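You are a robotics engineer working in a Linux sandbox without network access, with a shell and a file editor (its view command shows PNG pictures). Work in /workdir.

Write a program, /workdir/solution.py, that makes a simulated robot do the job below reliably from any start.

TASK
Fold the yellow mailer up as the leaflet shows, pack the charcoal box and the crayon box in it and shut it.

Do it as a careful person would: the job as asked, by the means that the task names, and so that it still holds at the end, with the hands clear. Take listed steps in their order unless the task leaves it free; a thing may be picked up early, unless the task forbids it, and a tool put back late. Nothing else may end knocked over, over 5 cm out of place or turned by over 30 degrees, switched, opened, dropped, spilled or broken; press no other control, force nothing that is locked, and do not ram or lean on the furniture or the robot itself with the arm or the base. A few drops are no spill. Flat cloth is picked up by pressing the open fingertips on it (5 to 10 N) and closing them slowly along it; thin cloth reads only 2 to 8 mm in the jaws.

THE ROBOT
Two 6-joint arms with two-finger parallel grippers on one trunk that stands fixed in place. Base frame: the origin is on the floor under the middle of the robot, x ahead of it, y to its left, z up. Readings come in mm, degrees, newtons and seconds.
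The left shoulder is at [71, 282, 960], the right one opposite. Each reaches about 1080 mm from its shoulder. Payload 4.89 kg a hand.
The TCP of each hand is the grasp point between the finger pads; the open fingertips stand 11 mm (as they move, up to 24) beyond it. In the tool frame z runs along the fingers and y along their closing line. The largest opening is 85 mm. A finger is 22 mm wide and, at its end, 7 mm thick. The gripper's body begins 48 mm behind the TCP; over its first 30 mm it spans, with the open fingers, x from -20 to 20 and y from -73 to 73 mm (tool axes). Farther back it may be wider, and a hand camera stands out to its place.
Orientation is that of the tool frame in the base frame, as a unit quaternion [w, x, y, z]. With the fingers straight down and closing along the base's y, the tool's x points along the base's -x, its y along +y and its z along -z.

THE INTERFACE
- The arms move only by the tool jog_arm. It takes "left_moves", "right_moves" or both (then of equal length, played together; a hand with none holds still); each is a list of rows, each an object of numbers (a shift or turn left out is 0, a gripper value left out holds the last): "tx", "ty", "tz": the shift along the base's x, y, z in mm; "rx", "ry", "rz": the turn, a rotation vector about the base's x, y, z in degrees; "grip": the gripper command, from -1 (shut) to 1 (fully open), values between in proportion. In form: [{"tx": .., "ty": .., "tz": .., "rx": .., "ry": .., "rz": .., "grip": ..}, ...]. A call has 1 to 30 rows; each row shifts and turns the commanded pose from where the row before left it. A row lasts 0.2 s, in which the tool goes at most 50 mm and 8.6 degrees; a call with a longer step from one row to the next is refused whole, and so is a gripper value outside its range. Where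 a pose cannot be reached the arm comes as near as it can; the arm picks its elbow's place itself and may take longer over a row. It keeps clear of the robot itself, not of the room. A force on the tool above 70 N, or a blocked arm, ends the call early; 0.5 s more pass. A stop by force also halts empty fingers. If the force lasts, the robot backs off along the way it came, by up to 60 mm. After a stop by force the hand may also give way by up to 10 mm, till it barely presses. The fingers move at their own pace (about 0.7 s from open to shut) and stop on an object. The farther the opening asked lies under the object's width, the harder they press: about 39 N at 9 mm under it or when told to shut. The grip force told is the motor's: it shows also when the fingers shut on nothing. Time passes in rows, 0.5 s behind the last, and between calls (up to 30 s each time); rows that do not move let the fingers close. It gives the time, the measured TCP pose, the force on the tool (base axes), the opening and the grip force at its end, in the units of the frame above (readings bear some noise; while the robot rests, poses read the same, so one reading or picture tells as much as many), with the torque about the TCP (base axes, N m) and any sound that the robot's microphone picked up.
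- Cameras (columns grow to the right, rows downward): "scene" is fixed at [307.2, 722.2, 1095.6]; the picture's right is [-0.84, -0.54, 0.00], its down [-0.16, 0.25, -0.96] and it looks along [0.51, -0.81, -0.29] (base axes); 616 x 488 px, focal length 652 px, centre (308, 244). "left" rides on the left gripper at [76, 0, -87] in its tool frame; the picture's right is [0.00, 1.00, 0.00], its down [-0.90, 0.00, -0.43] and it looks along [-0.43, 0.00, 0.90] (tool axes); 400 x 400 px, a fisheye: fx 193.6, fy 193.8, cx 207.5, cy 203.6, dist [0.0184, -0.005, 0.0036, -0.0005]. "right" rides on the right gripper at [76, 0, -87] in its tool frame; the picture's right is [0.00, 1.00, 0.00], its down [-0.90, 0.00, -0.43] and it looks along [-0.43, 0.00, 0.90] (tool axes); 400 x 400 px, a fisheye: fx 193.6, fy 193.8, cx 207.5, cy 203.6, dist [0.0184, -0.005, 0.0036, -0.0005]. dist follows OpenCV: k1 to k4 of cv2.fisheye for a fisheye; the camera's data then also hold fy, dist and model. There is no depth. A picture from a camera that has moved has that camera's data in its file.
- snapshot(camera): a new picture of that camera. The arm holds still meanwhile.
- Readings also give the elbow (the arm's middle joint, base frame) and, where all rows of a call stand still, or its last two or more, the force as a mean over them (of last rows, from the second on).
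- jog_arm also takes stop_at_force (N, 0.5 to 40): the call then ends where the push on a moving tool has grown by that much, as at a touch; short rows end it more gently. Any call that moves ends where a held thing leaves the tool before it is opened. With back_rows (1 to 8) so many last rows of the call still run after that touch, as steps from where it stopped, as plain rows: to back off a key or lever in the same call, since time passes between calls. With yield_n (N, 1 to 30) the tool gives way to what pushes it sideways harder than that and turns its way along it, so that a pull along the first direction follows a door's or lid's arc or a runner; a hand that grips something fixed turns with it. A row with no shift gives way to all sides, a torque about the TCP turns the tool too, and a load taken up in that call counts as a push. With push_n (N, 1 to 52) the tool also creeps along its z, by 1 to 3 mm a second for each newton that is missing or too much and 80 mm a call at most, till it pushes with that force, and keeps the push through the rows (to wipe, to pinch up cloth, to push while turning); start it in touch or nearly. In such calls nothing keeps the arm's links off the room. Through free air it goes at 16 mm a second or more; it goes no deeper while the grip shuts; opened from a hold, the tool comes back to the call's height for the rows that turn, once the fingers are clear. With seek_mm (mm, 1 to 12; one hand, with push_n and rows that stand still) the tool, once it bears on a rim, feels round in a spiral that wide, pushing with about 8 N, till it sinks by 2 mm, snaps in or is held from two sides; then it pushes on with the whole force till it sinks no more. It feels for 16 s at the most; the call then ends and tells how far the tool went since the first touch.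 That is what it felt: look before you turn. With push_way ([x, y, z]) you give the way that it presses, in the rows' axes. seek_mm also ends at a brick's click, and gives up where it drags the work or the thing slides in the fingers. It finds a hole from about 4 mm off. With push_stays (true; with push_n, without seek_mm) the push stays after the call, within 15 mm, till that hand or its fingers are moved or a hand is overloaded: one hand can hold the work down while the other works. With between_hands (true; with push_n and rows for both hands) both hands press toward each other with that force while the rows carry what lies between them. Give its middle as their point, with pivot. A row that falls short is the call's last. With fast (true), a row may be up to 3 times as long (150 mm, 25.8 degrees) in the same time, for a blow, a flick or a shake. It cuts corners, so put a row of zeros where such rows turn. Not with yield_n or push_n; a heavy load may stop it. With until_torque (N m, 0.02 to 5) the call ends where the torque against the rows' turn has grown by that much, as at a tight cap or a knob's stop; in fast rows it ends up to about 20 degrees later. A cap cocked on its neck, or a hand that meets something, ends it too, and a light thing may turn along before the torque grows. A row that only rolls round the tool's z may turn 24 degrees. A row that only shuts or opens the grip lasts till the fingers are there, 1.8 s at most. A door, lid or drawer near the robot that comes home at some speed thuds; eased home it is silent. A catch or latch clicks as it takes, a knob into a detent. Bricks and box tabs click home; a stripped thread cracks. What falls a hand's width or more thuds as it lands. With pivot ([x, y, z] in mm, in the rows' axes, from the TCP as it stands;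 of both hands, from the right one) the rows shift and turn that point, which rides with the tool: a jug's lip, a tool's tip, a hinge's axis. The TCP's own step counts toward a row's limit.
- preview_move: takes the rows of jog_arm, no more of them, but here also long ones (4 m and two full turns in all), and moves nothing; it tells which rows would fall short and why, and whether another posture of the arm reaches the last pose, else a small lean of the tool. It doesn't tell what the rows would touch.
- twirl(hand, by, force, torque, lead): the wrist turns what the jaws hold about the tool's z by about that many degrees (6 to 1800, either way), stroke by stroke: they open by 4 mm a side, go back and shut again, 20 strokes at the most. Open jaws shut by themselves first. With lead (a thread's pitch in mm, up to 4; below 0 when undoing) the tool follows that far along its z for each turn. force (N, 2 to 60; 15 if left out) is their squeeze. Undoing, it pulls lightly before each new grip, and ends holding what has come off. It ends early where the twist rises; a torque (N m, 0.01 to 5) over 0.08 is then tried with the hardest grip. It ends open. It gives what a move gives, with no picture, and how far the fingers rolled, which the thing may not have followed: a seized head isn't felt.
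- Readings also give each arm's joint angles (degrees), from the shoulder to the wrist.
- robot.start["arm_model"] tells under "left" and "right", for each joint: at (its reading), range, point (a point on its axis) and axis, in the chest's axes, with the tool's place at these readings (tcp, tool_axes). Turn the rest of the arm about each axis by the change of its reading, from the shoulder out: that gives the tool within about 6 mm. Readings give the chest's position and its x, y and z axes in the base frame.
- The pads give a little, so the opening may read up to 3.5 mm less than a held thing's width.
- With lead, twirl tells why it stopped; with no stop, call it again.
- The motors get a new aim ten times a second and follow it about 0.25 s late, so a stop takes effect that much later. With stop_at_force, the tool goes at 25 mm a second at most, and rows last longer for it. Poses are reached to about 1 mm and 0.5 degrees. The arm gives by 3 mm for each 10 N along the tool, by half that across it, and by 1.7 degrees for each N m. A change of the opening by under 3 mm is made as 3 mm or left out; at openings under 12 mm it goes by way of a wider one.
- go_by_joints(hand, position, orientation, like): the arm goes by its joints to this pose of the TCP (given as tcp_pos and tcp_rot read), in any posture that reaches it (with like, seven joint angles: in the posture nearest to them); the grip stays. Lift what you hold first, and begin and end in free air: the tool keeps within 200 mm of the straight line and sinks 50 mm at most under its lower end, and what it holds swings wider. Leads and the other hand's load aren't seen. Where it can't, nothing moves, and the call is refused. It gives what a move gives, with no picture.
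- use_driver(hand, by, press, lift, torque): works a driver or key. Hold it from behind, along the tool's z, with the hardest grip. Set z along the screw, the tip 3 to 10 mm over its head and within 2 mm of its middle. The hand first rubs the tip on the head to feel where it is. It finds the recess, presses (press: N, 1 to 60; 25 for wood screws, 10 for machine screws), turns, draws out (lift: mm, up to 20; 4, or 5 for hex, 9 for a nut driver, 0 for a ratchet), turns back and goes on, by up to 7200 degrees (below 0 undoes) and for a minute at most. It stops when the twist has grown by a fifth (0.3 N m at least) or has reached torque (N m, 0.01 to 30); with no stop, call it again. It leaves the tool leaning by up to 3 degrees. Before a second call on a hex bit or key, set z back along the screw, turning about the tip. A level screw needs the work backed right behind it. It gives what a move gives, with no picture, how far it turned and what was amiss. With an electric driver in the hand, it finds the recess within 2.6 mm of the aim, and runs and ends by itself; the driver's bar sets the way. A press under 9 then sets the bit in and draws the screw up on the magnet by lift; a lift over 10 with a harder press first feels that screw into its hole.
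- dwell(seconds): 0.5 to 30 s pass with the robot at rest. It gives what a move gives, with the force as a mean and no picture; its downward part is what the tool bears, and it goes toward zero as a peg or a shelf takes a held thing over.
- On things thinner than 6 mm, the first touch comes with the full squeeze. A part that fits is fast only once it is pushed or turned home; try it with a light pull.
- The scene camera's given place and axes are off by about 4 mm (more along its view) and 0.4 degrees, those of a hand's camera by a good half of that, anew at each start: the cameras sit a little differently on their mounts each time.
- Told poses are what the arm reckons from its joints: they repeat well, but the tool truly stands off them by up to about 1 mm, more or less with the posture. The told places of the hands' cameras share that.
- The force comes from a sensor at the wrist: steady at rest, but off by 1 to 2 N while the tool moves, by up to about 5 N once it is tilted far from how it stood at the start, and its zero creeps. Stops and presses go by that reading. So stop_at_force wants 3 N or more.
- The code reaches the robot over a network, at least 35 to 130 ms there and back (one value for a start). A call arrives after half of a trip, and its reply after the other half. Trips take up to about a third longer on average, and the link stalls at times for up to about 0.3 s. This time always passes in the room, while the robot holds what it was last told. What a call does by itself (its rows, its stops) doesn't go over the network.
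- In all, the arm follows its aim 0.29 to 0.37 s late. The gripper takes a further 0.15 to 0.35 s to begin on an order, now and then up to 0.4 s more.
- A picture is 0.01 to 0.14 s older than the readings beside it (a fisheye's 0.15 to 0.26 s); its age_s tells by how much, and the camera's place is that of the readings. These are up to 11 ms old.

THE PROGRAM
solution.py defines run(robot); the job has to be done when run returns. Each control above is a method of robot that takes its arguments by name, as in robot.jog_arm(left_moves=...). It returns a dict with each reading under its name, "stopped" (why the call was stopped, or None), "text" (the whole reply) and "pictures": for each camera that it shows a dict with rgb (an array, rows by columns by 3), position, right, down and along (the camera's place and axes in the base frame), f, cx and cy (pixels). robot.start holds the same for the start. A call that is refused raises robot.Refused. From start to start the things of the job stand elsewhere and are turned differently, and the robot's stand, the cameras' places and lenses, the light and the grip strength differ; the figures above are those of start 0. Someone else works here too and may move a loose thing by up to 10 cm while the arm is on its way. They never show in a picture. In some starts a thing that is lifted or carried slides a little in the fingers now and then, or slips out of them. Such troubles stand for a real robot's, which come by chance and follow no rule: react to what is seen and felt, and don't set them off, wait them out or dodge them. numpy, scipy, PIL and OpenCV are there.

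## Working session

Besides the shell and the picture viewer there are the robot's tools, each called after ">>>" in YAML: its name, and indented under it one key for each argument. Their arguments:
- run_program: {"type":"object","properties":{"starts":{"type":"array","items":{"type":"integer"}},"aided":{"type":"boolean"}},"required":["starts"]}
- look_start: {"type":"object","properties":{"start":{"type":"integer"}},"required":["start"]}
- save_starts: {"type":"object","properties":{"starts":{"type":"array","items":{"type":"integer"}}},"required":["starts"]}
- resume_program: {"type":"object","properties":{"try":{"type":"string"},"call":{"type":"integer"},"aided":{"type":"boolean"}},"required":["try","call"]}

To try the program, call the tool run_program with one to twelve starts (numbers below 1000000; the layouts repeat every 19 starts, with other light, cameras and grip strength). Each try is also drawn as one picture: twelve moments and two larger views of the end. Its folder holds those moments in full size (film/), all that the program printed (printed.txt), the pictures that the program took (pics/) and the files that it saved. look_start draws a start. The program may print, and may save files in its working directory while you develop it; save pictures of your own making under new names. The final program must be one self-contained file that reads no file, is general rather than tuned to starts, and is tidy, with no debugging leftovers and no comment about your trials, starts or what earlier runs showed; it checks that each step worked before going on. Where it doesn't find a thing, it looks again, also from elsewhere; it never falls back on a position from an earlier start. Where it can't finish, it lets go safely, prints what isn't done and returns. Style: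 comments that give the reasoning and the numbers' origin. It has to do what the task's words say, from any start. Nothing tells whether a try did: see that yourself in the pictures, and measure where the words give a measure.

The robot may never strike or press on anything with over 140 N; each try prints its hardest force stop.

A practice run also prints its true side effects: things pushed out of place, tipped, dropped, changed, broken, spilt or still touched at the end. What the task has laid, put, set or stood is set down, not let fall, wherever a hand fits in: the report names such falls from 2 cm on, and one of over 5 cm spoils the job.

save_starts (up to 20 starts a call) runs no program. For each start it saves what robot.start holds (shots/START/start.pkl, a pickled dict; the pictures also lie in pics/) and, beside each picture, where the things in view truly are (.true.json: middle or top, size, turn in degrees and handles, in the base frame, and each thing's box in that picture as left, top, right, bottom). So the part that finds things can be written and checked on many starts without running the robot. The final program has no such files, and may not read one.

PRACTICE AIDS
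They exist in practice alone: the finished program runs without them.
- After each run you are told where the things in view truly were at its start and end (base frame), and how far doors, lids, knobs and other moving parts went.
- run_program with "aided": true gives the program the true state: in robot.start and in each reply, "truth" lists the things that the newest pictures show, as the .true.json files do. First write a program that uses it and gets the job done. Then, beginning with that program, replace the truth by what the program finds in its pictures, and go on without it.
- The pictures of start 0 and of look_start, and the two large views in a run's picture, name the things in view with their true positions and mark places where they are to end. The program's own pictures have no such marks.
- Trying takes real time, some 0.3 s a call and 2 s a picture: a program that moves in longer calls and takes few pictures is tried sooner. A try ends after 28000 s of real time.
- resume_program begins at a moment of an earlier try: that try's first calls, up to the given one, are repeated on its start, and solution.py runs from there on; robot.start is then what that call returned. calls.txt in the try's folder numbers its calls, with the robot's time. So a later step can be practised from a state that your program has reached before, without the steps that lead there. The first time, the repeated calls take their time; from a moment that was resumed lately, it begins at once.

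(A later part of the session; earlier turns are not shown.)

```bash
cd /workdir && sed -n 1,400p src/d_job.py
```

```text
# ---------------------------------------------------------------- the job

# The blank is folded square before the robot, the lid away from it. There the base lies on the table,
# the flat lid ends short of the leaflet, and both hands reach all of it.
BENCH = Frame(645, 0, -90)


def pad_pose(point, out, camera, lean, width=85):
    """The edge of the outer pad's tip on a point, the hand leaning outward and closing along out."""
    R = tool_axes(-out * sin(lean) - Z * cos(lean), camera)
    return place(point, R, width, (0, np.sign(R[:, 1] @ out) * width / 2, 0))


def scoop_pose(crease, out, camera, r, a, width=85, lean=45):
    """The outer pad's tip against a flap's underside, r from its crease, when it stands at a degrees."""
    across, up = r * ray(a) + CARD / 2 * ray(a - 90)
    return pad_pose(crease + out * across + Z * (CARD / 2 + up), out, camera, lean, width)


def against(point, normal, R, gap=0):
    """The shut fingertips (22 by 13 mm) laid against the card whose middle passes through a point."""
    return place(point + normal * (CARD / 2 + gap + 11 * abs(normal @ R[:, 0]) + 6.5 * abs(normal @ R[:, 1])), R, 0)


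def backed(pose, by, up=0):
    """A pose drawn back along the fingers, and raised."""
    return pose[0] - pose[1][:, 2] * by + Z * up, pose[1], pose[2]


def about(pose, point, axis, degrees):
    R = rot(axis, degrees)
    return point + R @ (pose[0] - point), R @ pose[1], pose[2]


def side_point(outer, top, inner, r, off=CARD / 2):
    """(u, h) of a point on a side flap's underside, r along the inner wall, with its creases at these angles."""
    way = outer + top + inner
    return (90.8, 1.5) + 61 * ray(outer) + 6.7 * ray(outer + top) + r * ray(way) + off * ray(way - 90)


def lid_point(lid, r, flap=0, beyond=0, off=0):
    """(v, h) of a point r along the lid and beyond that along the tuck flap, off the card's middle."""
    return (53.5, 62.5) + r * ray(90 + lid) + beyond * ray(90 + lid + flap) + off * ray(lid + flap)


def side_creases(s):
    return [f'{HAND[s]} {part}' for part in ('outer wall', 'wall top', 'inner wall')]


class Job:
    """One hand holds the mailer down while the other folds. A crease springs back by almost half of
    its fold, less if it is held for some seconds, so each is folded far past where it is to stay."""

    def __init__(self, robot):
        self.arms = Arms(robot)
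        self.state = {}            # the mailer's place, its creases' angles and the cameras' true mounts
        self.boxes = {}            # name -> where it was last seen
        self.hand_for = {}         # name -> the hand on that box's side
        self.pinching = None       # the hand that holds the upright lid

    @property
    def M(self):
        return frame_of(self.state)

    def angle(self, crease):
        return self.state.get(crease, 0)

    def mounts(self):
        return {key: value for key, value in self.state.items() if isinstance(key, tuple)}

    # -------- looking

    def view_from(self, s, pose):
        self.arms.travel(s, pose, rest=2)
        self.arms.adopt(s)
        return self.arms.view(s)

    def survey(self, x=700, y=230):
        """Both cameras high over the table, tipped forward so that the fingers hide little of it."""
        for s in HAND:
            self.arms.travel(s, (np.array([x, -s * y, TABLE + 280]), rot(Y, -10) @ DOWN, 85), rest=2)
        return [self.arms.view(s) for s in HAND]

    def find(self, thing, state, views=None):
        """Search the whole table for the flat blank or a box, from up to three places."""
        for x, y in ((700, 230), (620, 380), (780, 170)):
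            found, share = locate(views or self.survey(x, y), thing, {**state, **self.mounts()})
            if share > .5:
                return found
            views = None
        raise Failed(f'the {thing} is not to be seen')

    def find_all(self):
        views = self.survey()
        self.state = self.find('mailer', {}, views)
        self.boxes = {name: self.find(name, {'h': 0}, views) for name in BOXES}
        self.hand_for = dict(zip(sorted(BOXES, key=lambda name: self.boxes[name]['y']), (RIGHT, LEFT)))

    def calibrate(self):
        """The cameras sit about 2 mm and 0.2 degrees off their told places. The flat blank, seen from
        several sides and heights, shows by how much. Tells whether it fitted all the pictures."""
        M, views = self.M, []
        for s in HAND:
            for u, v, h, fingers, camera in ((30, 60, 130, (-s * .15, 0, -1), (s, -.2, 0)),
                                             (20, 90, 50, (0, 0, -1), (0, -1, 0)),
                                             (90, 60, 130, (0, 0, -1), (-s, -.3, 0))):
                views.append(self.view_from(s, place(M.at(s * u, v, h), M.tool(fingers, camera), 85)))
            views.append(self.view_from(s, self.perch(s)))
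        spread = {(s, i): 2.5 if i < 3 else .3 for s in HAND for i in range(6)}
        state, share = fit(views, 'mailer', self.state, {'x': 10, 'y': 10, 'yaw': 3, **spread})
        if share > .7:
            self.state = state
        return share > .7

    def perch(self, s):
        """Where a hand waits: beside the mailer, clear of the upright lid and the other hand."""
        return place(self.M.at(s * 175, -15, 135), self.M.tool((-s * .4, .1, -.9), (0, -1, 0)), 85)

    def look(self, hands, creases=(), guesses=((),)):
        """Measure the mailer anew. Each guess gives angles at which the creases just worked may
        stand now, the hoped-for ones first. Gives those creases' angles."""
        guesses = [dict(zip(creases, guess)) for guess in guesses]
        for _ in range(3):
            M, views = self.M, []
            for s in hands:        # from the side for the front and back, from the front for the sides
                aside = place(M.at(s * 235, -5, 125), M.tool((-s * .4, .08, -.9), (-s, -.15, 0)), 85)
                views += [self.view_from(s, aside), self.view_from(s, self.perch(s))]
            state, share = measure(views, self.state, guesses)
            if share > .6:
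                self.state = state
                return [state[crease] for crease in creases]
            # It has been moved or pushed away. Find it from high above, then look again from near by.
            self.let_go()
            self.state, hands = relocate(self.survey(), self.state, guesses), HAND
        raise Failed('the mailer does not look as it should')

    # -------- holding and letting go

    def hold(self, s, point, R, width, spot, force, *approach):
        self.arms.travel(s, *approach, place(point + Z * 4, R, width, spot))
        self.arms.bear_down(s, force)

    def withdraw(self, s):
        """Let go of the mailer and rise out of its walls, along the fingers and then away to the side."""
        arms = self.arms
        if s in arms.pressing:
            arms.let_up(s)
        if s == self.pinching or arms.holds(s):
            arms.grip(s, min(85, arms.width(s) + 30))
        if s == self.pinching:
            arms.move(s, backed(arms.aim[s], 60))
            self.pinching = None
        with suppress(Blocked):    # behind the lid, that may be beyond the arm's reach
            arms.move(s, backed(arms.aim[s], 40, 50))
        arms.shift(s, np.array([-15, -s * 90, 30]))

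    def leave(self, s):
        self.withdraw(s)
        self.arms.travel(s, self.perch(s))

    def let_go(self):
        """Free both hands, whatever they were doing. A box is first set down where it came from."""
        arms = self.arms
        for name, s in self.hand_for.items():
            if s == arms.carrying:
                with suppress(Setback):
                    arms.shift(s, Z * 25)
                    self.put_aside(name)
        arms.carrying = None
        for s in HAND:
            if arms.aim[s][0][2] < TABLE + 260:
                with suppress(Setback):
                    self.withdraw(s)

    def work_with(self, s):
        """Have the other hand press the base down within the walls, leaning away from this one."""
        if s in self.arms.pressing:
            self.leave(s)
            self.look([s])
        if -s not in self.arms.pressing:
            M = self.M
            R = M.tool((s * sin(15), sin(4), -1), (-s, 0, 0))
            way_in = [place(M.at(-s * u, v, h), R, 0) for u, v, h in ((130, -35, 170), (50, -10, 110), (40, -2, 70))]
            self.hold(-s, M.at(-s * 28, -2, CARD), R, 0, (10, 0, 0), 25, *way_in)

    # -------- the boxes

    def pick(self, name, along=0):
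        """Take a box across its width, so far along from its middle, and lift it just off the table."""
        arms, s, width = self.arms, self.hand_for[name], BOXES[name][1]

        def over(h, opening):
            return place(np.array([box['x'], box['y'], TABLE + h]) + R[:, 0] * along, R, opening)
        # It may be moved while the hand is on its way, so it is measured from just above, if need be from higher up.
        for height in (50, 50, 70, 90, 110):
            box = self.boxes[name]
            R = rot(Z, wrap(box['yaw'], 180)) @ DOWN
            arms.travel(s, over(130, 85))
            seen, share = locate([self.view_from(s, over(height, 85))], name, {**box, **self.mounts()})
            off, turn = np.hypot(seen['x'] - box['x'], seen['y'] - box['y']), wrap(seen['yaw'] - box['yaw'], 180)
            if share < .5 or off > 120:        # nothing is moved that far; the floor and the leaflet are grey too
                arms.shift(s, Z * 150)
                self.boxes[name] = self.find(name, box)
                continue
            self.boxes[name] = seen
            if off + abs(turn) < 20:
                break
        else:
            raise Failed(f'the {name} is not where it is seen from above')
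        box, R = seen, rot(Z, turn) @ R
        arms.move(s, over(26, width + 26), speed=15)
        if arms.move(s, over(5, width + 26), speed=5, touch=8):
            raise Blocked(f'the fingers came down on the {name}')
        # 4 mm under its width the carton is held with 10 to 20 N, which does it no harm.
        arms.move(s, over(5, width + 6), over(5, width - 4), rest=4)
        arms.carrying = s
        arms.move(s, over(22, width - 4), speed=5, rest=2)     # should it slip, it falls just clear of the fingertips

    def set_down(self, s, spread):
        """Lower what is carried till it bears on something, and open the fingers by spread."""
        arms = self.arms
        arms.shift(s, -Z * 14, speed=2.5, touch=4)
        arms.carrying = None
        arms.grip(s, arms.aim[s][2] + spread, rest=4)

    def siding(self, name):
        """A box's place outside the circle that the blank sweeps (235 mm) and the hands' room round it."""
        s = self.hand_for[name]
        return np.array([690, -s * max(380, -s * self.M.at(0, 45, 0)[1] + 305), TABLE])

    def put_aside(self, name):
        """Bring the carried box to its siding, as low as it is, so that a slip would do no harm."""
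        arms, s = self.arms, self.hand_for[name]
        p, _, width = arms.aim[s]
        spot = self.siding(name)
        low = place(spot + Z * 14, DOWN, width)
        arms.travel(s, (np.append(low[0][:2], p[2]), DOWN, width), low, speed=25, rest=1)
        self.set_down(s, 26)
        self.boxes[name].update(x=spot[0], y=spot[1], yaw=0)
        arms.shift(s, Z * 120)

    def park(self, name):
        self.pick(name)
        self.put_aside(name)

    def parked(self, name):
        box = self.boxes[name] = self.find(name, self.boxes[name], [self.arms.view(self.hand_for[name])])
        return np.linalg.norm(frame_of(box).origin - self.siding(name)) < 30

    # -------- bringing the blank before the robot

    def drag(self, goal):
        """Slide the flat blank toward a goal under the shut fingertips of both hands."""
        arms, start = self.arms, self.M
        turn = wrap(goal.yaw - start.yaw)

        def on_the_way(f):
            middle = start.at(0, 45, 0) * (1 - f) + goal.at(0, 45, 0) * f
            return Frame(*(middle - rot(Z, start.yaw + turn * f) @ (0, 45, 0))[:2], start.yaw + turn * f)
        # Two spots well inside the card, within reach, and side by side far enough for both hands.
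        card = np.zeros((600, 600), np.uint8)
        for _, _, _, outline in PANELS.values():
            cv2.fillPoly(card, [np.round(outline[:, :2] + 300).astype(np.int32)], 1)
        inside = cv2.distanceTransform(cv2.dilate(card, np.ones((3, 3), np.uint8)), cv2.DIST_L2, 5)[::10, ::10] >= 25
        spots = np.array([(u * 10 - 300, v * 10 - 300, CARD) for v, u in np.argwhere(inside)])
        track = np.stack([F.origin + spots @ F.R.T for F in map(on_the_way, (0, .5, 1))])
        reachable = (track[..., 0].min(0) > 600) & (track[..., 0].max(0) < 830)
        if not reachable.any():
            raise Failed('the blank is out of reach')
        spots, x, y = spots[reachable], track[:, reachable, 0], track[:, reachable, 1]
        score = (np.minimum((y[:, :, None] - y[:, None]).min(0), 260) - .15 * abs(x[1, :, None] - x[1])
                 - .1 * abs(y[1, :, None] + y[1] - 2 * on_the_way(.5).at(0, 45, 0)[1]))
        spot = dict(zip((LEFT, RIGHT), spots[list(np.unravel_index(score.argmax(), score.shape))]))

        def both(*stations):
            return {s: [place(on_the_way(f).at(*spot[s]) + Z * up, rot(Z, turn * (f - .5)) @ DOWN, 0)
                        for f, up in stations] for s in HAND}
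        arms.go(both((0, 90), (0, 6)))
        arms.go(both((0, -5)), speed=5, rest=2)        # about 10 N a hand
        arms.go(both(*((f, -5) for f in np.linspace(.1, 1, 10))), speed=12, rest=1)
        arms.go(both((1, 5), (1, 90)))

    def on_bench(self):
        return abs(wrap(BENCH.yaw - self.M.yaw)) < 3 and np.linalg.norm(BENCH.origin - self.M.origin) < 10

    def square_up(self):
        """The card lags behind the fingers, so it is measured and slid again till it lies right."""
        for _ in range(7):
            self.state = self.find('mailer', self.state)
            turn = wrap(BENCH.yaw - self.M.yaw)
            if self.on_bench():
                return
            if abs(turn) < 60:
                self.drag(BENCH)
            else:                  # in strokes of under 60 degrees, with the far edge kept short of the leaflet
                F = Frame(0, 0, self.M.yaw + turn / (abs(turn) // 60 + 1))
                far = max((outline @ F.R[0]).max() for _, _, _, outline in PANELS.values())
                self.drag(Frame(905 - far, -F.at(0, 45, 0)[1], F.yaw))
        raise Blocked('the blank does not follow the fingers')

    def squared(self):
        self.state = self.find('mailer', self.state, [self.arms.view(s) for s in HAND])
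        return self.on_bench() and self.calibrate()

    # -------- the front and back walls

    def lift_edge(self, s, crease, out, length, camera, push):
        """Raise a flap that lies flat. No finger gets under it, but a pad pressed on its cut edge takes
        it along by friction, to 48 degrees. It springs back to about 15."""
        arms = self.arms

        def pad(r, h):
            return pad_pose(crease + out * r + Z * h, out, camera, 5)
        arms.travel(s, pad(length + 6, 110), pad(length + 6, 8), rest=2)
        for more in (1, 1.25, 1.5):
            arms.adopt(s)
            zero = arms.force(s)
            # The edge is only 3 mm high, so the table's true height is felt first.
            arms.move(s, pad(length + 6, -2), speed=4, rest=3)
            floor = -2 + np.clip((arms.force(s) - zero)[2] / arms.STIFFNESS - .3, 0, 3)
            arms.move(s, pad(length + 6, floor), pad(length - 2, floor), speed=4)
            start = [pad((length - 2) * cos(a), floor + length * sin(a)) for a in (0, 0, 0, 0, 0, 0, 2, 4, 6, 9, 12, 15)]
            arms.push_along(s, start, -out, push * more + zero @ out)
            if (arms.force(s) - zero) @ out > 3:       # the edge is still on the pad
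                break
            arms.move(s, pad(length + 8, 35), pad(length + 6, 8), rest=2)
        else:
            raise Slipped('a flap could not be lifted off the table')
        # The arm is softer downward than sideways, so the arc narrows to keep up the push.
        off = arms.aim[s][0] - pad(0, 0)[0]
        r, first = np.hypot(off @ out, off[2]), np.degrees(np.arctan2(off[2], off @ out))
        arms.move(s, *(pad(*(r - (a - first) / 20) * ray(a)) for a in np.linspace(first, 48, 12)), speed=7, rest=2)
        arms.shift(s, out * 20 + Z * 6, rest=1)
        arms.adopt(s)

    def get_under(self, s, crease, out, length, camera, push, height):
        """Bring the outer pad's tip (7 mm thick) low before a flap whose edge is now at that height."""
        if height < 10:
            self.lift_edge(s, crease, out, length, camera, push)
        else:
            self.arms.travel(s, pad_pose(crease + out * (length + 20) + Z * 130, out, camera, 22))
        self.arms.move(s, scoop_pose(crease, out, camera, length + 20, 24, lean=22),
                       pad_pose(crease + out * (length + 12) + Z * 5.5, out, camera, 45))

    def pinch_wing(self):
        """Take the lid's right wing by its faces, folded up by 50 degrees. Gives the hand's pose."""
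        arms, M = self.arms, self.M
        crease = M.at(79.8, 176, 0)
        under = partial(scoop_pose, crease, M.U, -M.V)

        def on_wing(width):        # skewed in the wing's plane, which keeps the wrist from its dead point
            p, R, _ = under(18, 50, 0, 40)
            return about(under(18, 50, width, 40), p + R[:, 2] * tip_reach(0), M.way(-sin(50), 0, cos(50)), 15)
        R = M.tool((sin(35), 0, -cos(35)), (1, 0, 0))
        self.hold(LEFT, M.at(-10, 176, CARD), R, 0, (-10, 0, 0), 30, place(M.at(-10, 176, 130), R, 0))
        self.get_under(RIGHT, crease, M.U, 51.3, -M.V, 10, 51.3 * sin(self.angle('right lid wing')))
        arms.move(RIGHT, under(40, 9), under(38, 20, 70, 40), under(34, 35, 55, 40), under(28, 50, 40, 40),
                  *map(on_wing, (40, 20, 3, 0)), speed=8, rest=4)
        if arms.width(RIGHT) < 1.5:
            raise Slipped("the lid's wing is not between the pads")
        arms.let_up(LEFT)
        arms.move(LEFT, backed(arms.aim[LEFT], 40, 40))
        return on_wing(0)

    def raise_lid(self, pinch):
        """Swing the lid and the back wall up by the pinched wing, and leave the wing flat again."""
        arms, M = self.arms, self.M
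        raised = [about(pinch, M.at(0, 54, 1.5), M.U, a) for a in range(4, 89, 4)]
        arms.move(RIGHT, *raised, speed=10)
        # Bent forward, the wing would catch the side wall later; bent back to -20 degrees it rests flat.
        wing = partial(about, raised[-1], M.at(79.8, 54, 1.5), M.way(0, cos(88), sin(88)))
        arms.move(RIGHT, *map(wing, range(5, 71, 5)), speed=10, rest=5)
        arms.move(RIGHT, wing(50), turn=5)
        arms.grip(RIGHT, 30)
        arms.move(RIGHT, backed(arms.aim[RIGHT], 70))

    def back_wall(self):
        """The back wall has no free edge. It is raised by the lid beyond it, then pushed over from behind."""
        arms, M = self.arms, self.M
        pinch = self.pinch_wing() if self.angle('back wall') < 25 else None
        R = M.tool((0, sin(48), -cos(48)), (0, -1, 0))             # leaning so far that the lid swings past upright
        self.hold(LEFT, M.at(0, -40, CARD), R, 85, (10, 0, 0), 32, place(M.at(0, -40, 100), R, 85))
        if pinch:
            self.raise_lid(pinch)
        R = M.tool((-.78, -.45, -.43), (0, -.8, .6))

        def behind(a, u=55):
            return place(M.at(u, *(54, 1.5) + 50 * ray(a) + 12 * ray(a - 90)), R, 0)
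        arms.travel(RIGHT, *(place(M.at(u, 130, h), R, 0) for u, h in ((200, 90), (170, 19), (55, 19))))
        # The wall's ears meet the side flaps at 140 degrees. Held there, it comes to rest at about 82.
        arms.move(RIGHT, *map(behind, (35, 45, 60, 75, 90, 100, 110, 120, 130, 138, 146, 153)), speed=9)
        arms.wait(7)
        arms.move(RIGHT, *map(behind, (140, 120, 100, 80, 60)), behind(50, 170), speed=15)
        arms.shift(RIGHT, M.way(60, 0, 100))
        arms.let_up(LEFT)
        arms.move(LEFT, backed(arms.aim[LEFT], 40, 60))
        arms.travel(LEFT, self.perch(LEFT))
```

```bash
cd /workdir && sed -n 400,766p src/d_job.py
```

```text
    def back_wall_stands(self):
        guesses = (82, 0, 3), (40, 0, 3), (0, 0, 17)
        return self.look([RIGHT], ('back wall', 'lid', 'right lid wing'), guesses)[0] > 68

    def front_wall(self):
        arms, M = self.arms, self.M
        if LEFT not in arms.pressing:      # well back on the base, where the wall doesn't reach at 140 degrees
            R = M.tool((sin(30) * cos(14), sin(14), -cos(30) * cos(14)), (0, -1, 0))
            self.hold(LEFT, M.at(-25, 25, CARD), R, 0, (0, -6 * np.sign(R[2, 1]), 0), 30,
                      place(M.at(-40, -10, 110), R, 0), place(M.at(-25, 20, 40), R, 0))
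        crease = M.at(40, -54, 0)

        def under(a, r=47):        # the jaws narrow as they come over the base, to stay off the back wall
            return scoop_pose(crease, -M.V, M.U, r, a, np.interp(a, (90, 120), (85, 40)))
        # This long crease takes 3.5 N at the edge, and the pads' friction is 0.5: 14 N is twice the need.
        self.get_under(RIGHT, crease, -M.V, 60.6, M.U, 14, 60.6 * sin(self.angle('front wall')))
        arms.move(RIGHT, under(7, 52), *map(under, range(20, 151, 10)), speed=8)
        arms.wait(7)
        arms.move(RIGHT, *map(under, range(140, 39, -20)), speed=12)
        arms.move(RIGHT, backed(arms.aim[RIGHT], 40, 80))

    def front_wall_stands(self):
        return self.look([RIGHT], ['front wall'], ([82], [15]))[0] > 68

    # -------- the ears

    def sweeper(self, s, a, twist):
        """Axes for sweep: the hand leans outward by 45 degrees and swings a little with the flap."""
        psi = np.interp(a, (0, 90, 150), twist)
        return self.M.tool((-s * cos(psi), sin(psi), -1), (0, -1, 0))

    def sweep(self, s, finger, top, back):
        """Push a flap round its upright crease to top degrees with the shut fingertips, and let it spring back."""
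        arms = self.arms
        start = finger(-10, 40, 6)
        arms.travel(s, backed(start, back), backed(start, 40), start)
        arms.move(s, *map(finger, (*range(0, top - 5, 15), top)), speed=9)
        arms.wait(4)
        arms.move(s, *map(finger, (top - 15, 120, 100, 80, 65)), backed(finger(65), back), speed=20)

    def ear(self, s, e):
        """Pushed low down, the ear bends its wall outward least. From 153 degrees it comes back to 88."""
        M, wall = self.M, self.angle(f'{END[e]} wall')
        up, inward = M.way(0, e * cos(wall), sin(wall)), M.way(0, -e * sin(wall), cos(wall))

        def finger(a, r=34, gap=0):
            point = M.at(s * 87.5, e * 54, 1.5) + up * 11 + (s * M.U * cos(a) + inward * sin(a)) * r
            R = self.sweeper(s, a, (-5, 0, 18) if e == BACK else (5, 0, -5))
            p = against(point, s * M.U * sin(a) - inward * cos(a), R, gap)[0]
            return np.append(p[:2], TABLE + 13 - R[2, 2] * tip_reach(0)), R, 0
        self.sweep(s, finger, 153, 130)

    def ears(self, s):
        self.work_with(s)
        for e, end in END.items():
            if self.angle(f'{HAND[s]} {end} ear') < 50:
                self.ear(s, e)

    def ears_are_in(self, s):
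        creases = [f'{HAND[s]} {end} ear' for end in END.values()]
        return min(self.look([s], creases, ((88, 88), (88, 5), (5, 88), (5, 5)))) >= 50

    # -------- the side walls

    def nudge(self, s, e):
        """Push the front or back wall upright again. Leaning out, it tips its ears up into the side wall's fold."""
        M = self.M
        R = M.tool((-s * .78, -.45, -.43), (0, -.8, .6)) if e == BACK else M.tool((-s * .5, .45, -.74), (0, -1, 0))

        def finger(a):
            return against(M.at(s * 62, e * (54 + 48 * cos(a)), 1.5 + 48 * sin(a)), M.way(0, e * sin(a), -cos(a)), R)
        way_in = [(finger(55)[0] + M.way(s * u, 0, h), R, 0) for u, h in ((130, 90), (70, 15), (0, 0))]
        self.arms.travel(s, *way_in)
        # The back wall stops short, or the lid's wing would come into the side flap's way.
        self.arms.move(s, finger(75), finger(91 if e == FRONT else 89), speed=6, rest=10)
        self.arms.move(s, finger(75), *way_in[::-1], speed=25)
        self.state[f'{END[e]} wall'] = 82

    def flap_height(self, s):
        """How high a side flap's free edge stands over the table."""
        return side_point(*map(self.angle, side_creases(s)), 60)[1]

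    def raise_side(self, s):
        """Lift a side flap, till it stays high enough for the shut fingers to get under it."""
        self.work_with(s)
        arms, M = self.arms, self.M
        for e, end in END.items():
            if self.angle(f'{end} wall') < 85:
                self.nudge(s, e)

        def under(u, h):
            return pad_pose(M.at(s * u, 0, h), s * M.U, -M.V, 45)
        self.get_under(s, M.at(s * 151.8, 0, 0), s * M.U, 66.7, -M.V, 10, self.flap_height(s))
        curl = [under(*side_point(outer, 18, 5, 36)) for outer in (10, 25, 40, 52, 64)]
        arms.move(s, under(205, 5), *curl, speed=8, rest=3)
        arms.move(s, *curl[3:0:-1], under(235, 25), under(245, 70), speed=15)

    def side_is_raised(self, s):
        self.look([s], side_creases(s), ((28, 1, 16), (0, 0, 10)))
        return self.flap_height(s) > 35

    def curl_in(self, s):
        """Stand the outer wall up and swing the inner wall down over the ears. The jaws end astride both."""
        arms, M = self.arms, self.M
        outer, top, inner = map(self.angle, side_creases(s))

        def inner_pad(point, lean=45, width=0):
            R = M.tool((-s * sin(lean), sin(5), -cos(lean)), (0, -1, 0))
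            return place(M.at(s * point[0], 0, point[1]), R, width, (0, -np.sign(R[:, 1] @ M.U) * s * width / 2, 0))

        def astride(top, inner, r, lean=45):           # the other pad's tip lies on the outer wall
            point = side_point(89.5, top, inner, r)
            return inner_pad(point, lean, (92.8 - point[0]) / cos(lean))
        if top + inner < 65:
            arms.travel(s, inner_pad((245, 90)), inner_pad((235, 14)))
            arms.move(s, inner_pad((200, 15)), *(inner_pad(side_point(a, 12, 4, r, 7))
                                                 for a, r in ((30, 28), (52, 22), (74, 16))), speed=9)
            # Of the two creases at the wall's top, the one that gives first grows softer and takes the whole
            # bend. That should be the outer one, so the pad pushes close to them.
            for station in ((22, 10, 13), (45, 12, 10), (70, 14, 9), (95, 18, 9, 43)):
                arms.move(s, astride(*station), speed=5, turn=4)
            arms.move(s, astride(120, 22, 9, 38), speed=5, turn=4, rest=8)
        else:                      # once curled, the flap fits between the open jaws
            behind = partial(scoop_pose, M.at(s * 90.8, 0, 0), s * M.U, -M.V, 44)
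            arms.travel(s, backed(behind(outer - 15), 60, 60), backed(behind(outer - 15), 30))
            arms.move(s, *map(behind, np.linspace(outer - 15, 89, 6)), speed=8)
            arms.move(s, astride(60, 60, 22, 35), speed=6, turn=4, rest=4)
        arms.move(s, astride(100, 46, 22, 25), astride(97, 54, 38, 12), astride(92, 62, 52, 0), speed=6, turn=4, rest=2)

    def roll_side(self, s):
        """Roll a side wall in, squeeze its three layers (9.6 mm) together and drive its two tabs home."""
        self.work_with(s)
        arms, M = self.arms, self.M

        def clamp(width, h, v=22):     # tilted along the wall, so that at h = 23 the palm meets the wall's top
            return place(M.at(s * (92.3 - max(width, 9.6) / 2), v, h), M.tool((0, 1, -1), (0, -1, 0)), width)

        def press():                   # in steps of 10 N, short of the robot's stop; a light grip lets the layers slide
            for h in range(26, -15, -5):
                if arms.clicks < 2 and arms.force(s)[2] < 48:
                    arms.move(s, clamp(7, h), rest=3)
            arms.move(s, (*arms.pose(s)[:2], 7), speed=8, rest=2)
            return arms.clicks >= 2
        if self.angle(side_creases(s)[0]) > 80:        # it stands already, on its tabs
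            arms.travel(s, clamp(27, 130, 0), clamp(27, 85, 0))
        else:
            arms.clicks = 0
            self.curl_in(s)
        arms.move(s, clamp(27, 24), speed=6, turn=4, rest=1)
        # The tabs drag on the base, so the hand eases up while the jaws close.
        for width, h in (23, 25), (19, 27), (15, 29), (10, 31), (5, 33), (0, 35), (0, 37):
            arms.move(s, clamp(width, h), rest=3)
            if arms.width(s) < 10:
                break
        # With the jaws any wider, the inner wall has caught on something and is not to be forced.
        if arms.width(s) < 14 and not press():
            # Ears that are tipped up jam under the wall's top. Once the other hand has pushed their
            # walls upright, the clamp keeps them down.
            self.leave(-s)
            for e in END:
                self.nudge(-s, e)
            arms.travel(-s, self.perch(-s))
            press()
        arms.grip(s, 30, rest=4)
        p, R, _ = clamp(30, 85, 0)
        arms.move(s, (p, R, 30), (p + M.way(s * 45, -10, 30), R, 30))

    def side_is_rolled(self, s):
        """Each tab clicks as it locks. A wall whose tabs have missed their slots may stand on them for
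        a while, or springs out to about 50 degrees."""
        locked, home = self.arms.clicks >= 2, (89.6, 82, 97)
        if locked:                 # the wall's top has pressed the ears down, and with them these walls upright
            self.state.update({f'{end} wall': 88 for end in END.values()})
        stands = self.look([s], side_creases(s), (home, (50, 40, 72), (45, 5, 25)))[0] > 80
        if stands:
            self.state.update(zip(side_creases(s), home))
        return stands and locked

    # -------- packing

    def berth(self, name):
        """The crayon box goes crosswise on the base, the charcoal box lengthwise on top of it. So the
        hand (146 mm wide when open) fits in, and the boxes leave room for the wings and the tuck flap."""
        v, turn, floor = (4, 90, CARD) if name == 'crayon box' else (-13, 0, CARD + 17)
        x, y, _ = self.M.at(0, v, 0)
        return {'x': x, 'y': y, 'yaw': self.M.yaw + turn, 'h': floor}

    def pack(self, name):
        arms, s, width = self.arms, self.hand_for[name], BOXES[name][1]
        for hand in list(arms.pressing):
            self.leave(hand)
            self.look(HAND)
        M, berth = self.M, self.berth(name)
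        # The crayon box is held off its middle, which keeps the hand away from the upright lid.
        R, along = (M.tool(-Z, (0, -1, 0)), 10) if name == 'crayon box' else (M.tool(-Z, (s, 0, 0)), 0)
        v = M.local(frame_of(berth).origin)[1] - along

        def hand(u, v, h, opening=width - 4):
            return place(M.at(s * u, v, h), R, opening)
        self.pick(name, along)
        arms.travel(s, hand(230, -35, 22), hand(185, -35, 84), hand(0, -35, 84), hand(0, v, 84), speed=25)
        if arms.move(s, hand(0, v, berth['h'] + 14), speed=5, rest=1, touch=8):
            raise Blocked(f'the {name} does not go in')
        self.set_down(s, 11)
        arms.move(s, hand(0, v, 70, width + 7), hand(0, -35, 95, width + 7), hand(180, -35, 130, width + 7), speed=15)

    def packed(self, name):
        """Within the walls all light is yellowish, so a box is told only by not being card."""
        self.look(HAND)
        M, s = self.M, self.hand_for[name]
        view = self.view_from(s, place(M.at(s * 20, -25, 150), M.tool((0, .1, -1), (0, -1, 0)), 85))
        self.arms.travel(s, self.perch(s))
        top = view.covered({0: view.outlines(name, {**self.berth(name), **self.mounts()})[0]}) > 0
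        if view.looks['mailer'][top].mean() < .25:
            return True
        self.boxes[name] = self.find(name, {'h': 0})
        return False

    # -------- the lid

    def pinch_lid(self, s):
        """Hold the upright lid from above, across the tuck flap's crease (167 mm up). The palm
        stays just clear of the flap's edge (222 mm)."""
        if self.pinching == s:
            return

        def hand(u, v, h, width):
            return place(self.M.at(s * u, v, h), self.M.tool(-Z, (s, 0, 0)), width)
        self.arms.travel(s, hand(190, -15, 245, 70), hand(20, 55, 245, 70), hand(20, 55, 168, 70))
        self.pinching = s
        self.arms.move(s, hand(20, 55, 162, 35), hand(20, 55, 154, 15), hand(20, 55, 154, 0), speed=5, rest=4)
        if self.arms.width(s) < 1.5:
            raise Slipped('the lid is not between the pads')

    def wing(self, s):
        """The wings must stand a little inward, or they would land on the side walls."""
        M = self.M

        def finger(a, r=35, gap=0):
            return against(M.at(s * (79.8 + r * cos(a)), 55 - r * sin(a), 117), M.way(s * sin(a), cos(a), 0),
                           self.sweeper(s, a, (-5, 0, 18)), gap)
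        if self.pinching == s:
            self.leave(s)
        self.pinch_lid(-s)
        self.arms.move(s, place(M.at(s * 230, 20, 190), self.perch(s)[1], 0))
        self.sweep(s, finger, 170, 110)

    def wing_is_in(self, s):
        return self.look([s], [f'{HAND[s]} lid wing'], ([95], [5]))[0] > 80

    def hold_rim(self):
        """Press the right wall's top with both fingertips, leaning outward so that the lid passes by."""
        M = self.M
        R = M.tool((-sin(23), 0, -cos(23)), (1, 0, 0))
        self.hold(RIGHT, M.at(84.5, -4, 66), R, 64, (-11, 0, 0), 22,
                  place(M.at(170, -4, 150), R, 64), place(M.at(110, -4, 90), R, 64))

    def at_lid(self, point, pitch, width, spot=(0, 0, 0)):
        """The left hand at a point (v, h), its fingers pitched from straight down toward the back."""
        return place(self.M.at(-12, *point), rot(self.M.U, pitch) @ self.M.tool(-Z, (LEFT, 0, 0)), width, spot)

    def bend_flap(self):
        """Fold the tuck flap to 104 degrees only: its spring against the front wall is what keeps the lid shut.
        The lid is leaned back meanwhile, since a hand pitched beyond 80 degrees brings its wrist onto the table."""
        arms, lid, flap = self.arms, 0, 0

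        def on_flap(lid, flap, r=18, width=0):
            return self.at_lid(lid_point(lid, 104.7, flap, r), lid + flap, width)
        if not self.pinching:      # after a miss the lid hangs half open; the lower pad lifts it by the flap's edge
            flap = self.angle('tuck flap')
            lid = min(self.angle('lid'), 60 - flap)
            lift = [self.at_lid(lid_point(a, 104.7, flap, 55.3), lid + flap, 60, (0, -off, -22))
                    for a, off in zip(np.linspace(self.angle('lid'), lid, 6), (10, 26, 28, 28, 28, 28))]
            arms.travel(LEFT, backed(lift[0], 80, 70), backed(lift[0], 60))
            self.pinching = LEFT
            arms.move(LEFT, *lift, on_flap(lid, flap, 25, 16), speed=8, rest=2)
        arms.grip(LEFT, 16, rest=2)
        arms.move(LEFT, on_flap(lid, flap, width=16), on_flap(lid, flap), speed=12, rest=4)
        if arms.width(LEFT) < 1.5:
            raise Slipped('the tuck flap is not between the pads')
        arms.move(LEFT, *(on_flap(*angles) for angles in np.linspace((lid, flap), (-30, 104), 20)), speed=10, turn=5, rest=5)
        arms.move(LEFT, *(on_flap(*angles) for angles in np.linspace((-30, 104), (8, 57), 8)), speed=10, turn=5, rest=1)
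        arms.grip(LEFT, 24)
        arms.move(LEFT, on_flap(3, 57, 80, 24), speed=15)
        self.pinching = None

    def shut_lid(self):
        """One pad pushes the lid over. The other bends the tuck flap to 118 degrees, so that its edge
        passes inside the front wall; then the lid is pressed home."""
        arms = self.arms

        def on_lid(lid, r, pitch, width, off=1.5):
            return self.at_lid(lid_point(lid, r, off=off), pitch, width, (0, width / 2, 0))

        def astride(lid, flap, r):
            span = lid_point(lid, 74.7, off=1.5) - lid_point(lid, 104.7, flap, r, 1.5)
            return on_lid(lid, 74.7, np.degrees(np.arctan2(span[1], span[0])), np.hypot(*span))
        self.hold_rim()
        if self.angle('lid') < 70:                     # beyond that, the flap is in the box already
            self.bend_flap()
            arms.move(LEFT, on_lid(0, 190, 0, 85, 10), on_lid(-18, 150, -22, 85), on_lid(-18, 92, -22, 85), speed=25)
            arms.move(LEFT, *(on_lid(lid, r, -22, 85) for lid, r in ((0, 90), (20, 85), (30, 82), (40, 80), (48, 77))), speed=8)
            for flap, r in ((50, 44), (65, 40), (80, 36), (95, 32), (105, 30), (118, 29)):
                arms.move(LEFT, astride(48, flap, r), speed=6, turn=4, rest=2)
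                if arms.width(LEFT) > arms.aim[LEFT][2] + 8:
                    raise Blocked("the tuck flap's edge is caught on the pad")
            arms.move(LEFT, *(astride(lid, 118, 29) for lid in (54, 60, 66)), speed=5, rest=2)
            width = arms.aim[LEFT][2]
            arms.move(LEFT, on_lid(66, 74.7, 15, width), on_lid(67, 74.7, 0, width), speed=6, turn=4)
        else:
            arms.travel(LEFT, backed(on_lid(60, 80, -8, 30), 60), on_lid(60, 80, -8, 30))
        arms.move(LEFT, *(on_lid(lid, 80, -8, 30) for lid in (75, 83, 88, 92, 95)), speed=5, rest=5)
        arms.move(LEFT, on_lid(80, 80, -8, 30), speed=5)
        arms.shift(LEFT, self.M.way(-60, 0, 80))
        self.leave(RIGHT)

    def lid_is_shut(self):
        """A lid whose flap has missed the box springs half open."""
        return self.look(HAND, ('lid', 'tuck flap'), ((91, 88), (50, 60), (55, 0), (0, 52), (0, 0)))[0] > 79

    # -------- the whole

    def steps(self):
        """In the leaflet's order: what is to be done, the way to do it, and the check that it is."""
        def step(words, act, check, *which):
            return words, partial(act, *which), partial(check, *which)
        steps = [step(f'put the {name} aside', self.park, self.parked, name) for name in BOXES]
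        steps += [step('lay the blank square', self.square_up, self.squared),
                  step('fold up the back wall', self.back_wall, self.back_wall_stands),
                  step('fold up the front wall', self.front_wall, self.front_wall_stands)]
        steps += [step(f'fold in the {HAND[s]} ears', self.ears, self.ears_are_in, s) for s in (RIGHT, LEFT)]
        for s in (LEFT, RIGHT):
            steps += [step(f'raise the {HAND[s]} side', self.raise_side, self.side_is_raised, s),
                      step(f'roll in the {HAND[s]} wall', self.roll_side, self.side_is_rolled, s)]
        steps += [step(f'pack the {name}', self.pack, self.packed, name) for name in BOXES]
        steps += [step(f'fold in the {HAND[s]} wing', self.wing, self.wing_is_in, s) for s in (LEFT, RIGHT)]
        return steps + [step('shut the lid', self.shut_lid, self.lid_is_shut)]

    def insist(self, words, act, check):
        """Do a step till its check passes, four times at most."""
        for _ in range(4):
            try:
                act()
            except Setback as setback:
                print(f'While trying to {words}: {setback}')
                self.let_go()
            try:
                if check():
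                    return
            except Setback:
                self.let_go()
        raise Failed(f'could not {words}')


def run(robot):
    job = Job(robot)
    todo = job.steps()
    try:
        job.find_all()
        while todo:
            job.insist(*todo[0])
            del todo[0]
        print('The mailer is folded, packed and shut.')
    except Failed as failure:
        job.let_go()
        print(f'Stopped, as {failure}. Not done:', ', '.join(words for words, _, _ in todo))
```

```bash
cd /workdir && cat mk.py && cat dev/off.py && ls dev runs && cat dev/hook*.py 2>/dev/null | head -120
```

```text
#!/usr/bin/env python3
"""mk.py final | dev [stop_at] | resume TRY STEP [stop_at]   (steps by number; SPLIT="fn fn" logs each station)"""
import sys,glob,pickle,os
src=''.join(open(f).read() for f in sorted(glob.glob('/workdir/src/*.py')))
a=sys.argv[1:]
if a[0]!='final':
    resume=''
    if a[0]=='resume':
        t,_,st=a[1].partition('.'); d=glob.glob(f'/workdir/runs/{int(t):03d}_start{st or "*"}')[0]; m=pickle.load(open(glob.glob(d+'/**/marks.pkl',recursive=True)[0],'rb'))[int(a[2])]
        resume=m.hex(); print(d.split('/')[-1],'call',pickle.loads(m)['n']); a=a[2:]
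    src+=open('/workdir/dev/hook.py').read()+f'SPLIT={os.environ.get("SPLIT","").split()!r}\nRESUME={resume!r}\nSTOP_AT={(int(a[1]) if len(a)>1 else None)!r}\n'
compile(src,'solution.py','exec'); open('/workdir/solution.py','w').write(src)
"""offline helpers: exec the source parts, load saved views"""
import sys,json,glob,pickle,time
from PIL import Image
for f in ('a_base','b_see'): exec(open(f'/workdir/src/{f}.py').read())
np.set_printoptions(precision=1,suppress=True,linewidth=200)
def poses_of(rep):
    return {h:(np.array(rep[h+'_tcp_pos'],float),Rotation.from_quat(np.roll(rep[h+'_tcp_rot'],-1)).as_matrix(),rep[h+'_width']) for h in('left','right')}
def draw(view,thing,state,scale=2,reach=3):
    im=view.shot['rgb'].copy(); im[~view.free]//=2
    im=cv2.resize(im,None,fx=scale,fy=scale,interpolation=cv2.INTER_CUBIC)
    o=view.outlines(thing,state); pts=np.concatenate(list(o.values())); seen,n,gap=view.edges(thing,state,reach)
    for i,g in zip(seen,gap):
        cv2.circle(im,tuple(np.round((pts[i]+.5)*scale-.5).astype(int).tolist()),1,(0,255,0) if abs(g)<.7 else (0,120,255) if abs(g)<1.5 else (255,0,0),-1)
    return im
def sheet(ims,cols,out='/workdir/v/m.png'):
    h=max(i.shape[0] for i in ims); w=max(i.shape[1] for i in ims); W=np.zeros((h*-(-len(ims)//cols),w*cols,3),np.uint8)
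    for k,i in enumerate(ims): W[k//cols*h:k//cols*h+i.shape[0],k%cols*w:k%cols*w+i.shape[1]]=i
    Image.fromarray(W).save(out)
def fits(run):
    t,_,st=str(run).partition('.'); d=glob.glob(f'/workdir/runs/{int(t):03d}_start{st or "*"}')[0]; return pickle.load(open(d+'/fits.pkl','rb'))
def views_of(f): return [View({**v['shot'],'rgb':cv2.imdecode(v['shot']['rgb'],1)},v['hand'],v['poses']) for v in f['views']]
def evidence(v): return (np.stack([v.looks['crayon box'],v.wood,v.looks['mailer']],-1)*255).astype(np.uint8)
dev:
cam.py
closeups.py
e1.py
e2.py
e3.py
e4.py
e5.py
e6.py
e7.py
e8.py
e9.py
evalm.py
faults.py
final_045.py
fold.py
hook.py
inside.py
kin.py
last.sh
lg.sh
lib.py
lid.py
m.py
mkf.py
mont.py
off.py
pack.py
pv.py
s33.py
setup.py
sum.sh
t.py
t_measure.py
variants.py
x1.py

runs:
002_start7
003_start7
004_start7
005_start7
006_start7
007_start7
008_start7
009_start7
010_start7
011_start7
012_start0
013_start0
014_start0
015_start0
016_start0
017_start0
018_start0
019_start0
020_start0
021_start0
022_start0
023_start0
024_start0
025_start0
026_start0
027_start1
028_start1
029_start1
030_start1
031_start1
032_start1
033_start1
034_start14
034_start17
035_start14
036_start14
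037_start14
038_start14
039_start2
039_start3
039_start4
039_start5
039_start6
039_start8
040_start6
041_start0
041_start1
041_start10
041_start11
041_start12
041_start13
041_start15
041_start16
041_start17
041_start18
041_start7
041_start9
042_start10
043_start10
044_start19
044_start20
044_start21
044_start22
044_start23
044_start24
044_start25
044_start26
044_start27
044_start28
044_start29
044_start31
045_start30
045_start32
045_start33
045_start34
045_start35
045_start36
045_start37
045_start38
045_start41
045_start43
045_start48
045_start50
047_start101
047_start1019
047_start203
047_start305
047_start33
047_start407
047_start509
047_start52
047_start611
047_start713
047_start815
047_start917
048_start0
048_start1
048_start10
048_start11
048_start2
048_start3
048_start4
048_start5
048_start6
048_start7
048_start8
048_start9


# ======== development hook (not part of the final program) ========
import pickle, sys, time, traceback
np.set_printoptions(precision=1, suppress=True, linewidth=200)
SHORT={'front wall':'F','back wall':'B','lid':'lid','tuck flap':'tuck'}
for sd,k in(('left','L'),('right','R')):
    for n,a in(('front ear','fe'),('back ear','be'),('outer wall','o'),('wall top','t'),('inner wall','i'),('lid wing','w')): SHORT[sd+' '+n]=k+a
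class Spy:
    def __init__(s,robot,n):
        s.r=robot; s.start=robot.start; s.Refused=robot.Refused; s.n=n; s.T={}; s.said={}; s.out=open('log.txt','w'); s.job=None; s.views=[]; s.see(robot.start)
    def see(s,rep):
        for t in rep.get('truth') or []: s.T[t['name'].replace('yellow mailer ','')]=dict(t,n=s.n)
    def where(s):
        f=sys._getframe(3); o=[]
        while f:
            if isinstance(f.f_locals.get('self'),Job) and f.f_code.co_name[0] not in'<_': o.append(f.f_code.co_name)
            f=f.f_back
        return o[0] if o else ''
    def call(s,name,kw):
        rep=getattr(s.r,name)(**kw); s.n+=1; s.see(rep)
        now={SHORT[k]:str(round(t['now'])) for k,t in s.T.items() if k in SHORT}
        m=s.T.get('yellow mailer')
        if m: now['@']="%d,%d,%d"%(*m['centre'][:2],m['yaw'])+(f",t{m['tilt']}" if m['tilt'] else '')
        for b in BOXES:
            if b in s.T: now[b[:2]]="%d,%d,%d,%d"%(*s.T[b]['centre'],s.T[b]['yaw'])+(f",t{s.T[b]['tilt']}" if s.T[b]['tilt'] else '')
        for sd,k in(('left','L'),('right','R')):
            a=[s.T.get(sd+' '+n,{}).get('now') for n in('outer wall','wall top','inner wall')]
            if None not in a and sum(a)>235:
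                q=(90.8,1.5)+61*ray(a[0])+6.7*ray(a[0]+a[1])+62.5*ray(sum(a)); now[k+'tab']='%.0f,%.1f'%tuple(q)
        new=' '.join(f'{k}={v}' for k,v in sorted(now.items()) if s.said.get(k)!=v); s.said=now
        o=[str(s.n),s.where()]
        if name=='jog_arm':
            hs=[h for h in('left','right') if h+'_moves' in kw]; o.append(''.join(h[0].upper() for h in hs))
            for h in hs:
                if rep[h+'_finger_force']>1.5: o.append('w%.1f/%.0fN'%(rep[h+'_width'],rep[h+'_finger_force']))
        else: o.append(name[:4])
        if name!='snapshot':
            R=rot(Z,-90)
            for h in('left','right'):
                f=R.T@np.array(rep[h+'_ft_force'])
                if abs(f).max()>2.5: o.append(h[0]+','.join(str(int(round(x))) for x in f))
        o.append(new)
        if rep.get('heard'): o.append('HEARD '+str(rep['heard']))
        if rep.get('stopped'): o.append('STOP '+rep['stopped'][:90])
        if name=='jog_arm':
            o+=['TEXT '+l[:110] for l in rep['text'].split('\n')[1:] if any(k in l for k in('short','reach','limit'))]
        s.say(*o); return rep
    def say(s,*o): s.out.write(' '.join(map(str,o))+'\n'); s.out.flush()
    def jog_arm(s,**kw): return s.call('jog_arm',kw)
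    def snapshot(s,**kw): return s.call('snapshot',kw)
    def dwell(s,**kw): return s.call('dwell',kw)
SPY=None
_fit=fit
def fit(views,thing,state,spread):
    if sys._getframe(1).f_code.co_name=='<listcomp>' or (sys._getframe(1).f_code.co_name=='measure' and len(spread)==3): return _fit(views,thing,state,spread)
    out=_fit(views,thing,state,spread); x,share=out; T=SPY.T; t=T.get('yellow mailer' if thing=='mailer' else thing)
    o=['   FIT',thing[:6],'%.2f'%share,'%.1f,%.1f,%.1f'%(x['x'],x['y'],x['yaw'])]
    if t: o.append('err %.1f,%.1f,%.1f'%(x['x']-t['centre'][0],x['y']-t['centre'][1],wrap(x['yaw']-t['yaw'],360 if thing=='mailer' else 180)))
    for k in spread:
        if k in SHORT and (spread[k]>5 or (k in T and abs(x[k]-T[k]['now'])>5)): o.append('%s=%.0f'%(SHORT[k],x[k])+('(%+.0f)'%(x[k]-T[k]['now']) if k in T else ''))
    if (LEFT,0) in spread: o.append(np.array([x[s,i] for s in HAND for i in range(6)]).round(2).tolist())
    SPY.say(*o)
    for v in views:
        if not hasattr(v,'png'): v.png=cv2.imencode('.png',v.shot['rgb'])[1]
    SPY.views.append(dict(n=SPY.n,thing=thing,before=dict(state),after=dict(x),spread=spread,share=share,truth=dict(T),step=SPY.step,
        views=[dict(shot={**v.shot,'rgb':v.png},hand=v.hand,poses=v.poses) for v in views]))
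    return out
_init=View.__init__
def _keep(self,shot,hand,poses): _init(self,shot,hand,poses); self.poses=poses
View.__init__=_keep
_go=Arms.go
def _split(self,paths,speed=40,turn=8,rest=0,**how):
    how.update(speed=speed,turn=turn)
    f=sys._getframe(1); names=[]
    while f: names.append(f.f_code.co_name); f=f.f_back
    n=len(next(iter(paths.values())))
    if not(set(SPLIT)&set(names[:3])) or n>9 or 'travel' in names[:3] or names[0]=='go': return _go(self,paths,rest=rest,**how)
    for i in range(n): r=_go(self,{s:p[i:i+1] for s,p in paths.items()},rest=rest if i==n-1 else 0,**how)
    return r
Arms.go=_split
class Halt(BaseException): pass
_run=run
def run(robot):
    global SPY
    saved=pickle.loads(bytes.fromhex(RESUME)) if RESUME else None
    SPY=Spy(robot,saved['n'] if saved else 0); SPY.step=-1; marks={}; t0=time.time(); tries={}
    insist,find_all=Job.insist,Job.find_all
    def _find_all(job):
        if saved: job.__dict__.update(saved['job']); job.arms.__dict__.update(saved['arms'])
        else: find_all(job)
    def _insist(job,words,act,check):
        SPY.step+=1; k=SPY.step
        if saved and k<saved['step']: return
        marks[k]=pickle.dumps(dict(n=SPY.n,step=k,job={k:v for k,v in job.__dict__.items() if k!='arms'},arms={k:v for k,v in job.arms.__dict__.items() if k not in('robot','reading')}))
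        SPY.say('=====',k,words,SPY.n)
        if k==STOP_AT: raise Halt
        def _act():
            tries[k]=tries.get(k,0)+1
            if tries[k]>1: SPY.say('--- AGAIN',words)
            try: act()
            except Setback as e: SPY.say('--- SETBACK',e); raise
        insist(job,words,_act,check)
    Job.insist,Job.find_all=_insist,_find_all
    try: _run(SPY)
    except Halt: pass
    except Exception: SPY.say(traceback.format_exc()); print(traceback.format_exc()[-600:])
    finally:
        Job.insist,Job.find_all=insist,find_all; pickle.dump(marks,open('marks.pkl','wb')); pickle.dump(SPY.views,open('fits.pkl','wb'))
        print('calls',SPY.n,'real %.0fs'%(time.time()-t0),'step',SPY.step,'again',{k:n for k,n in tries.items() if n>1})
```

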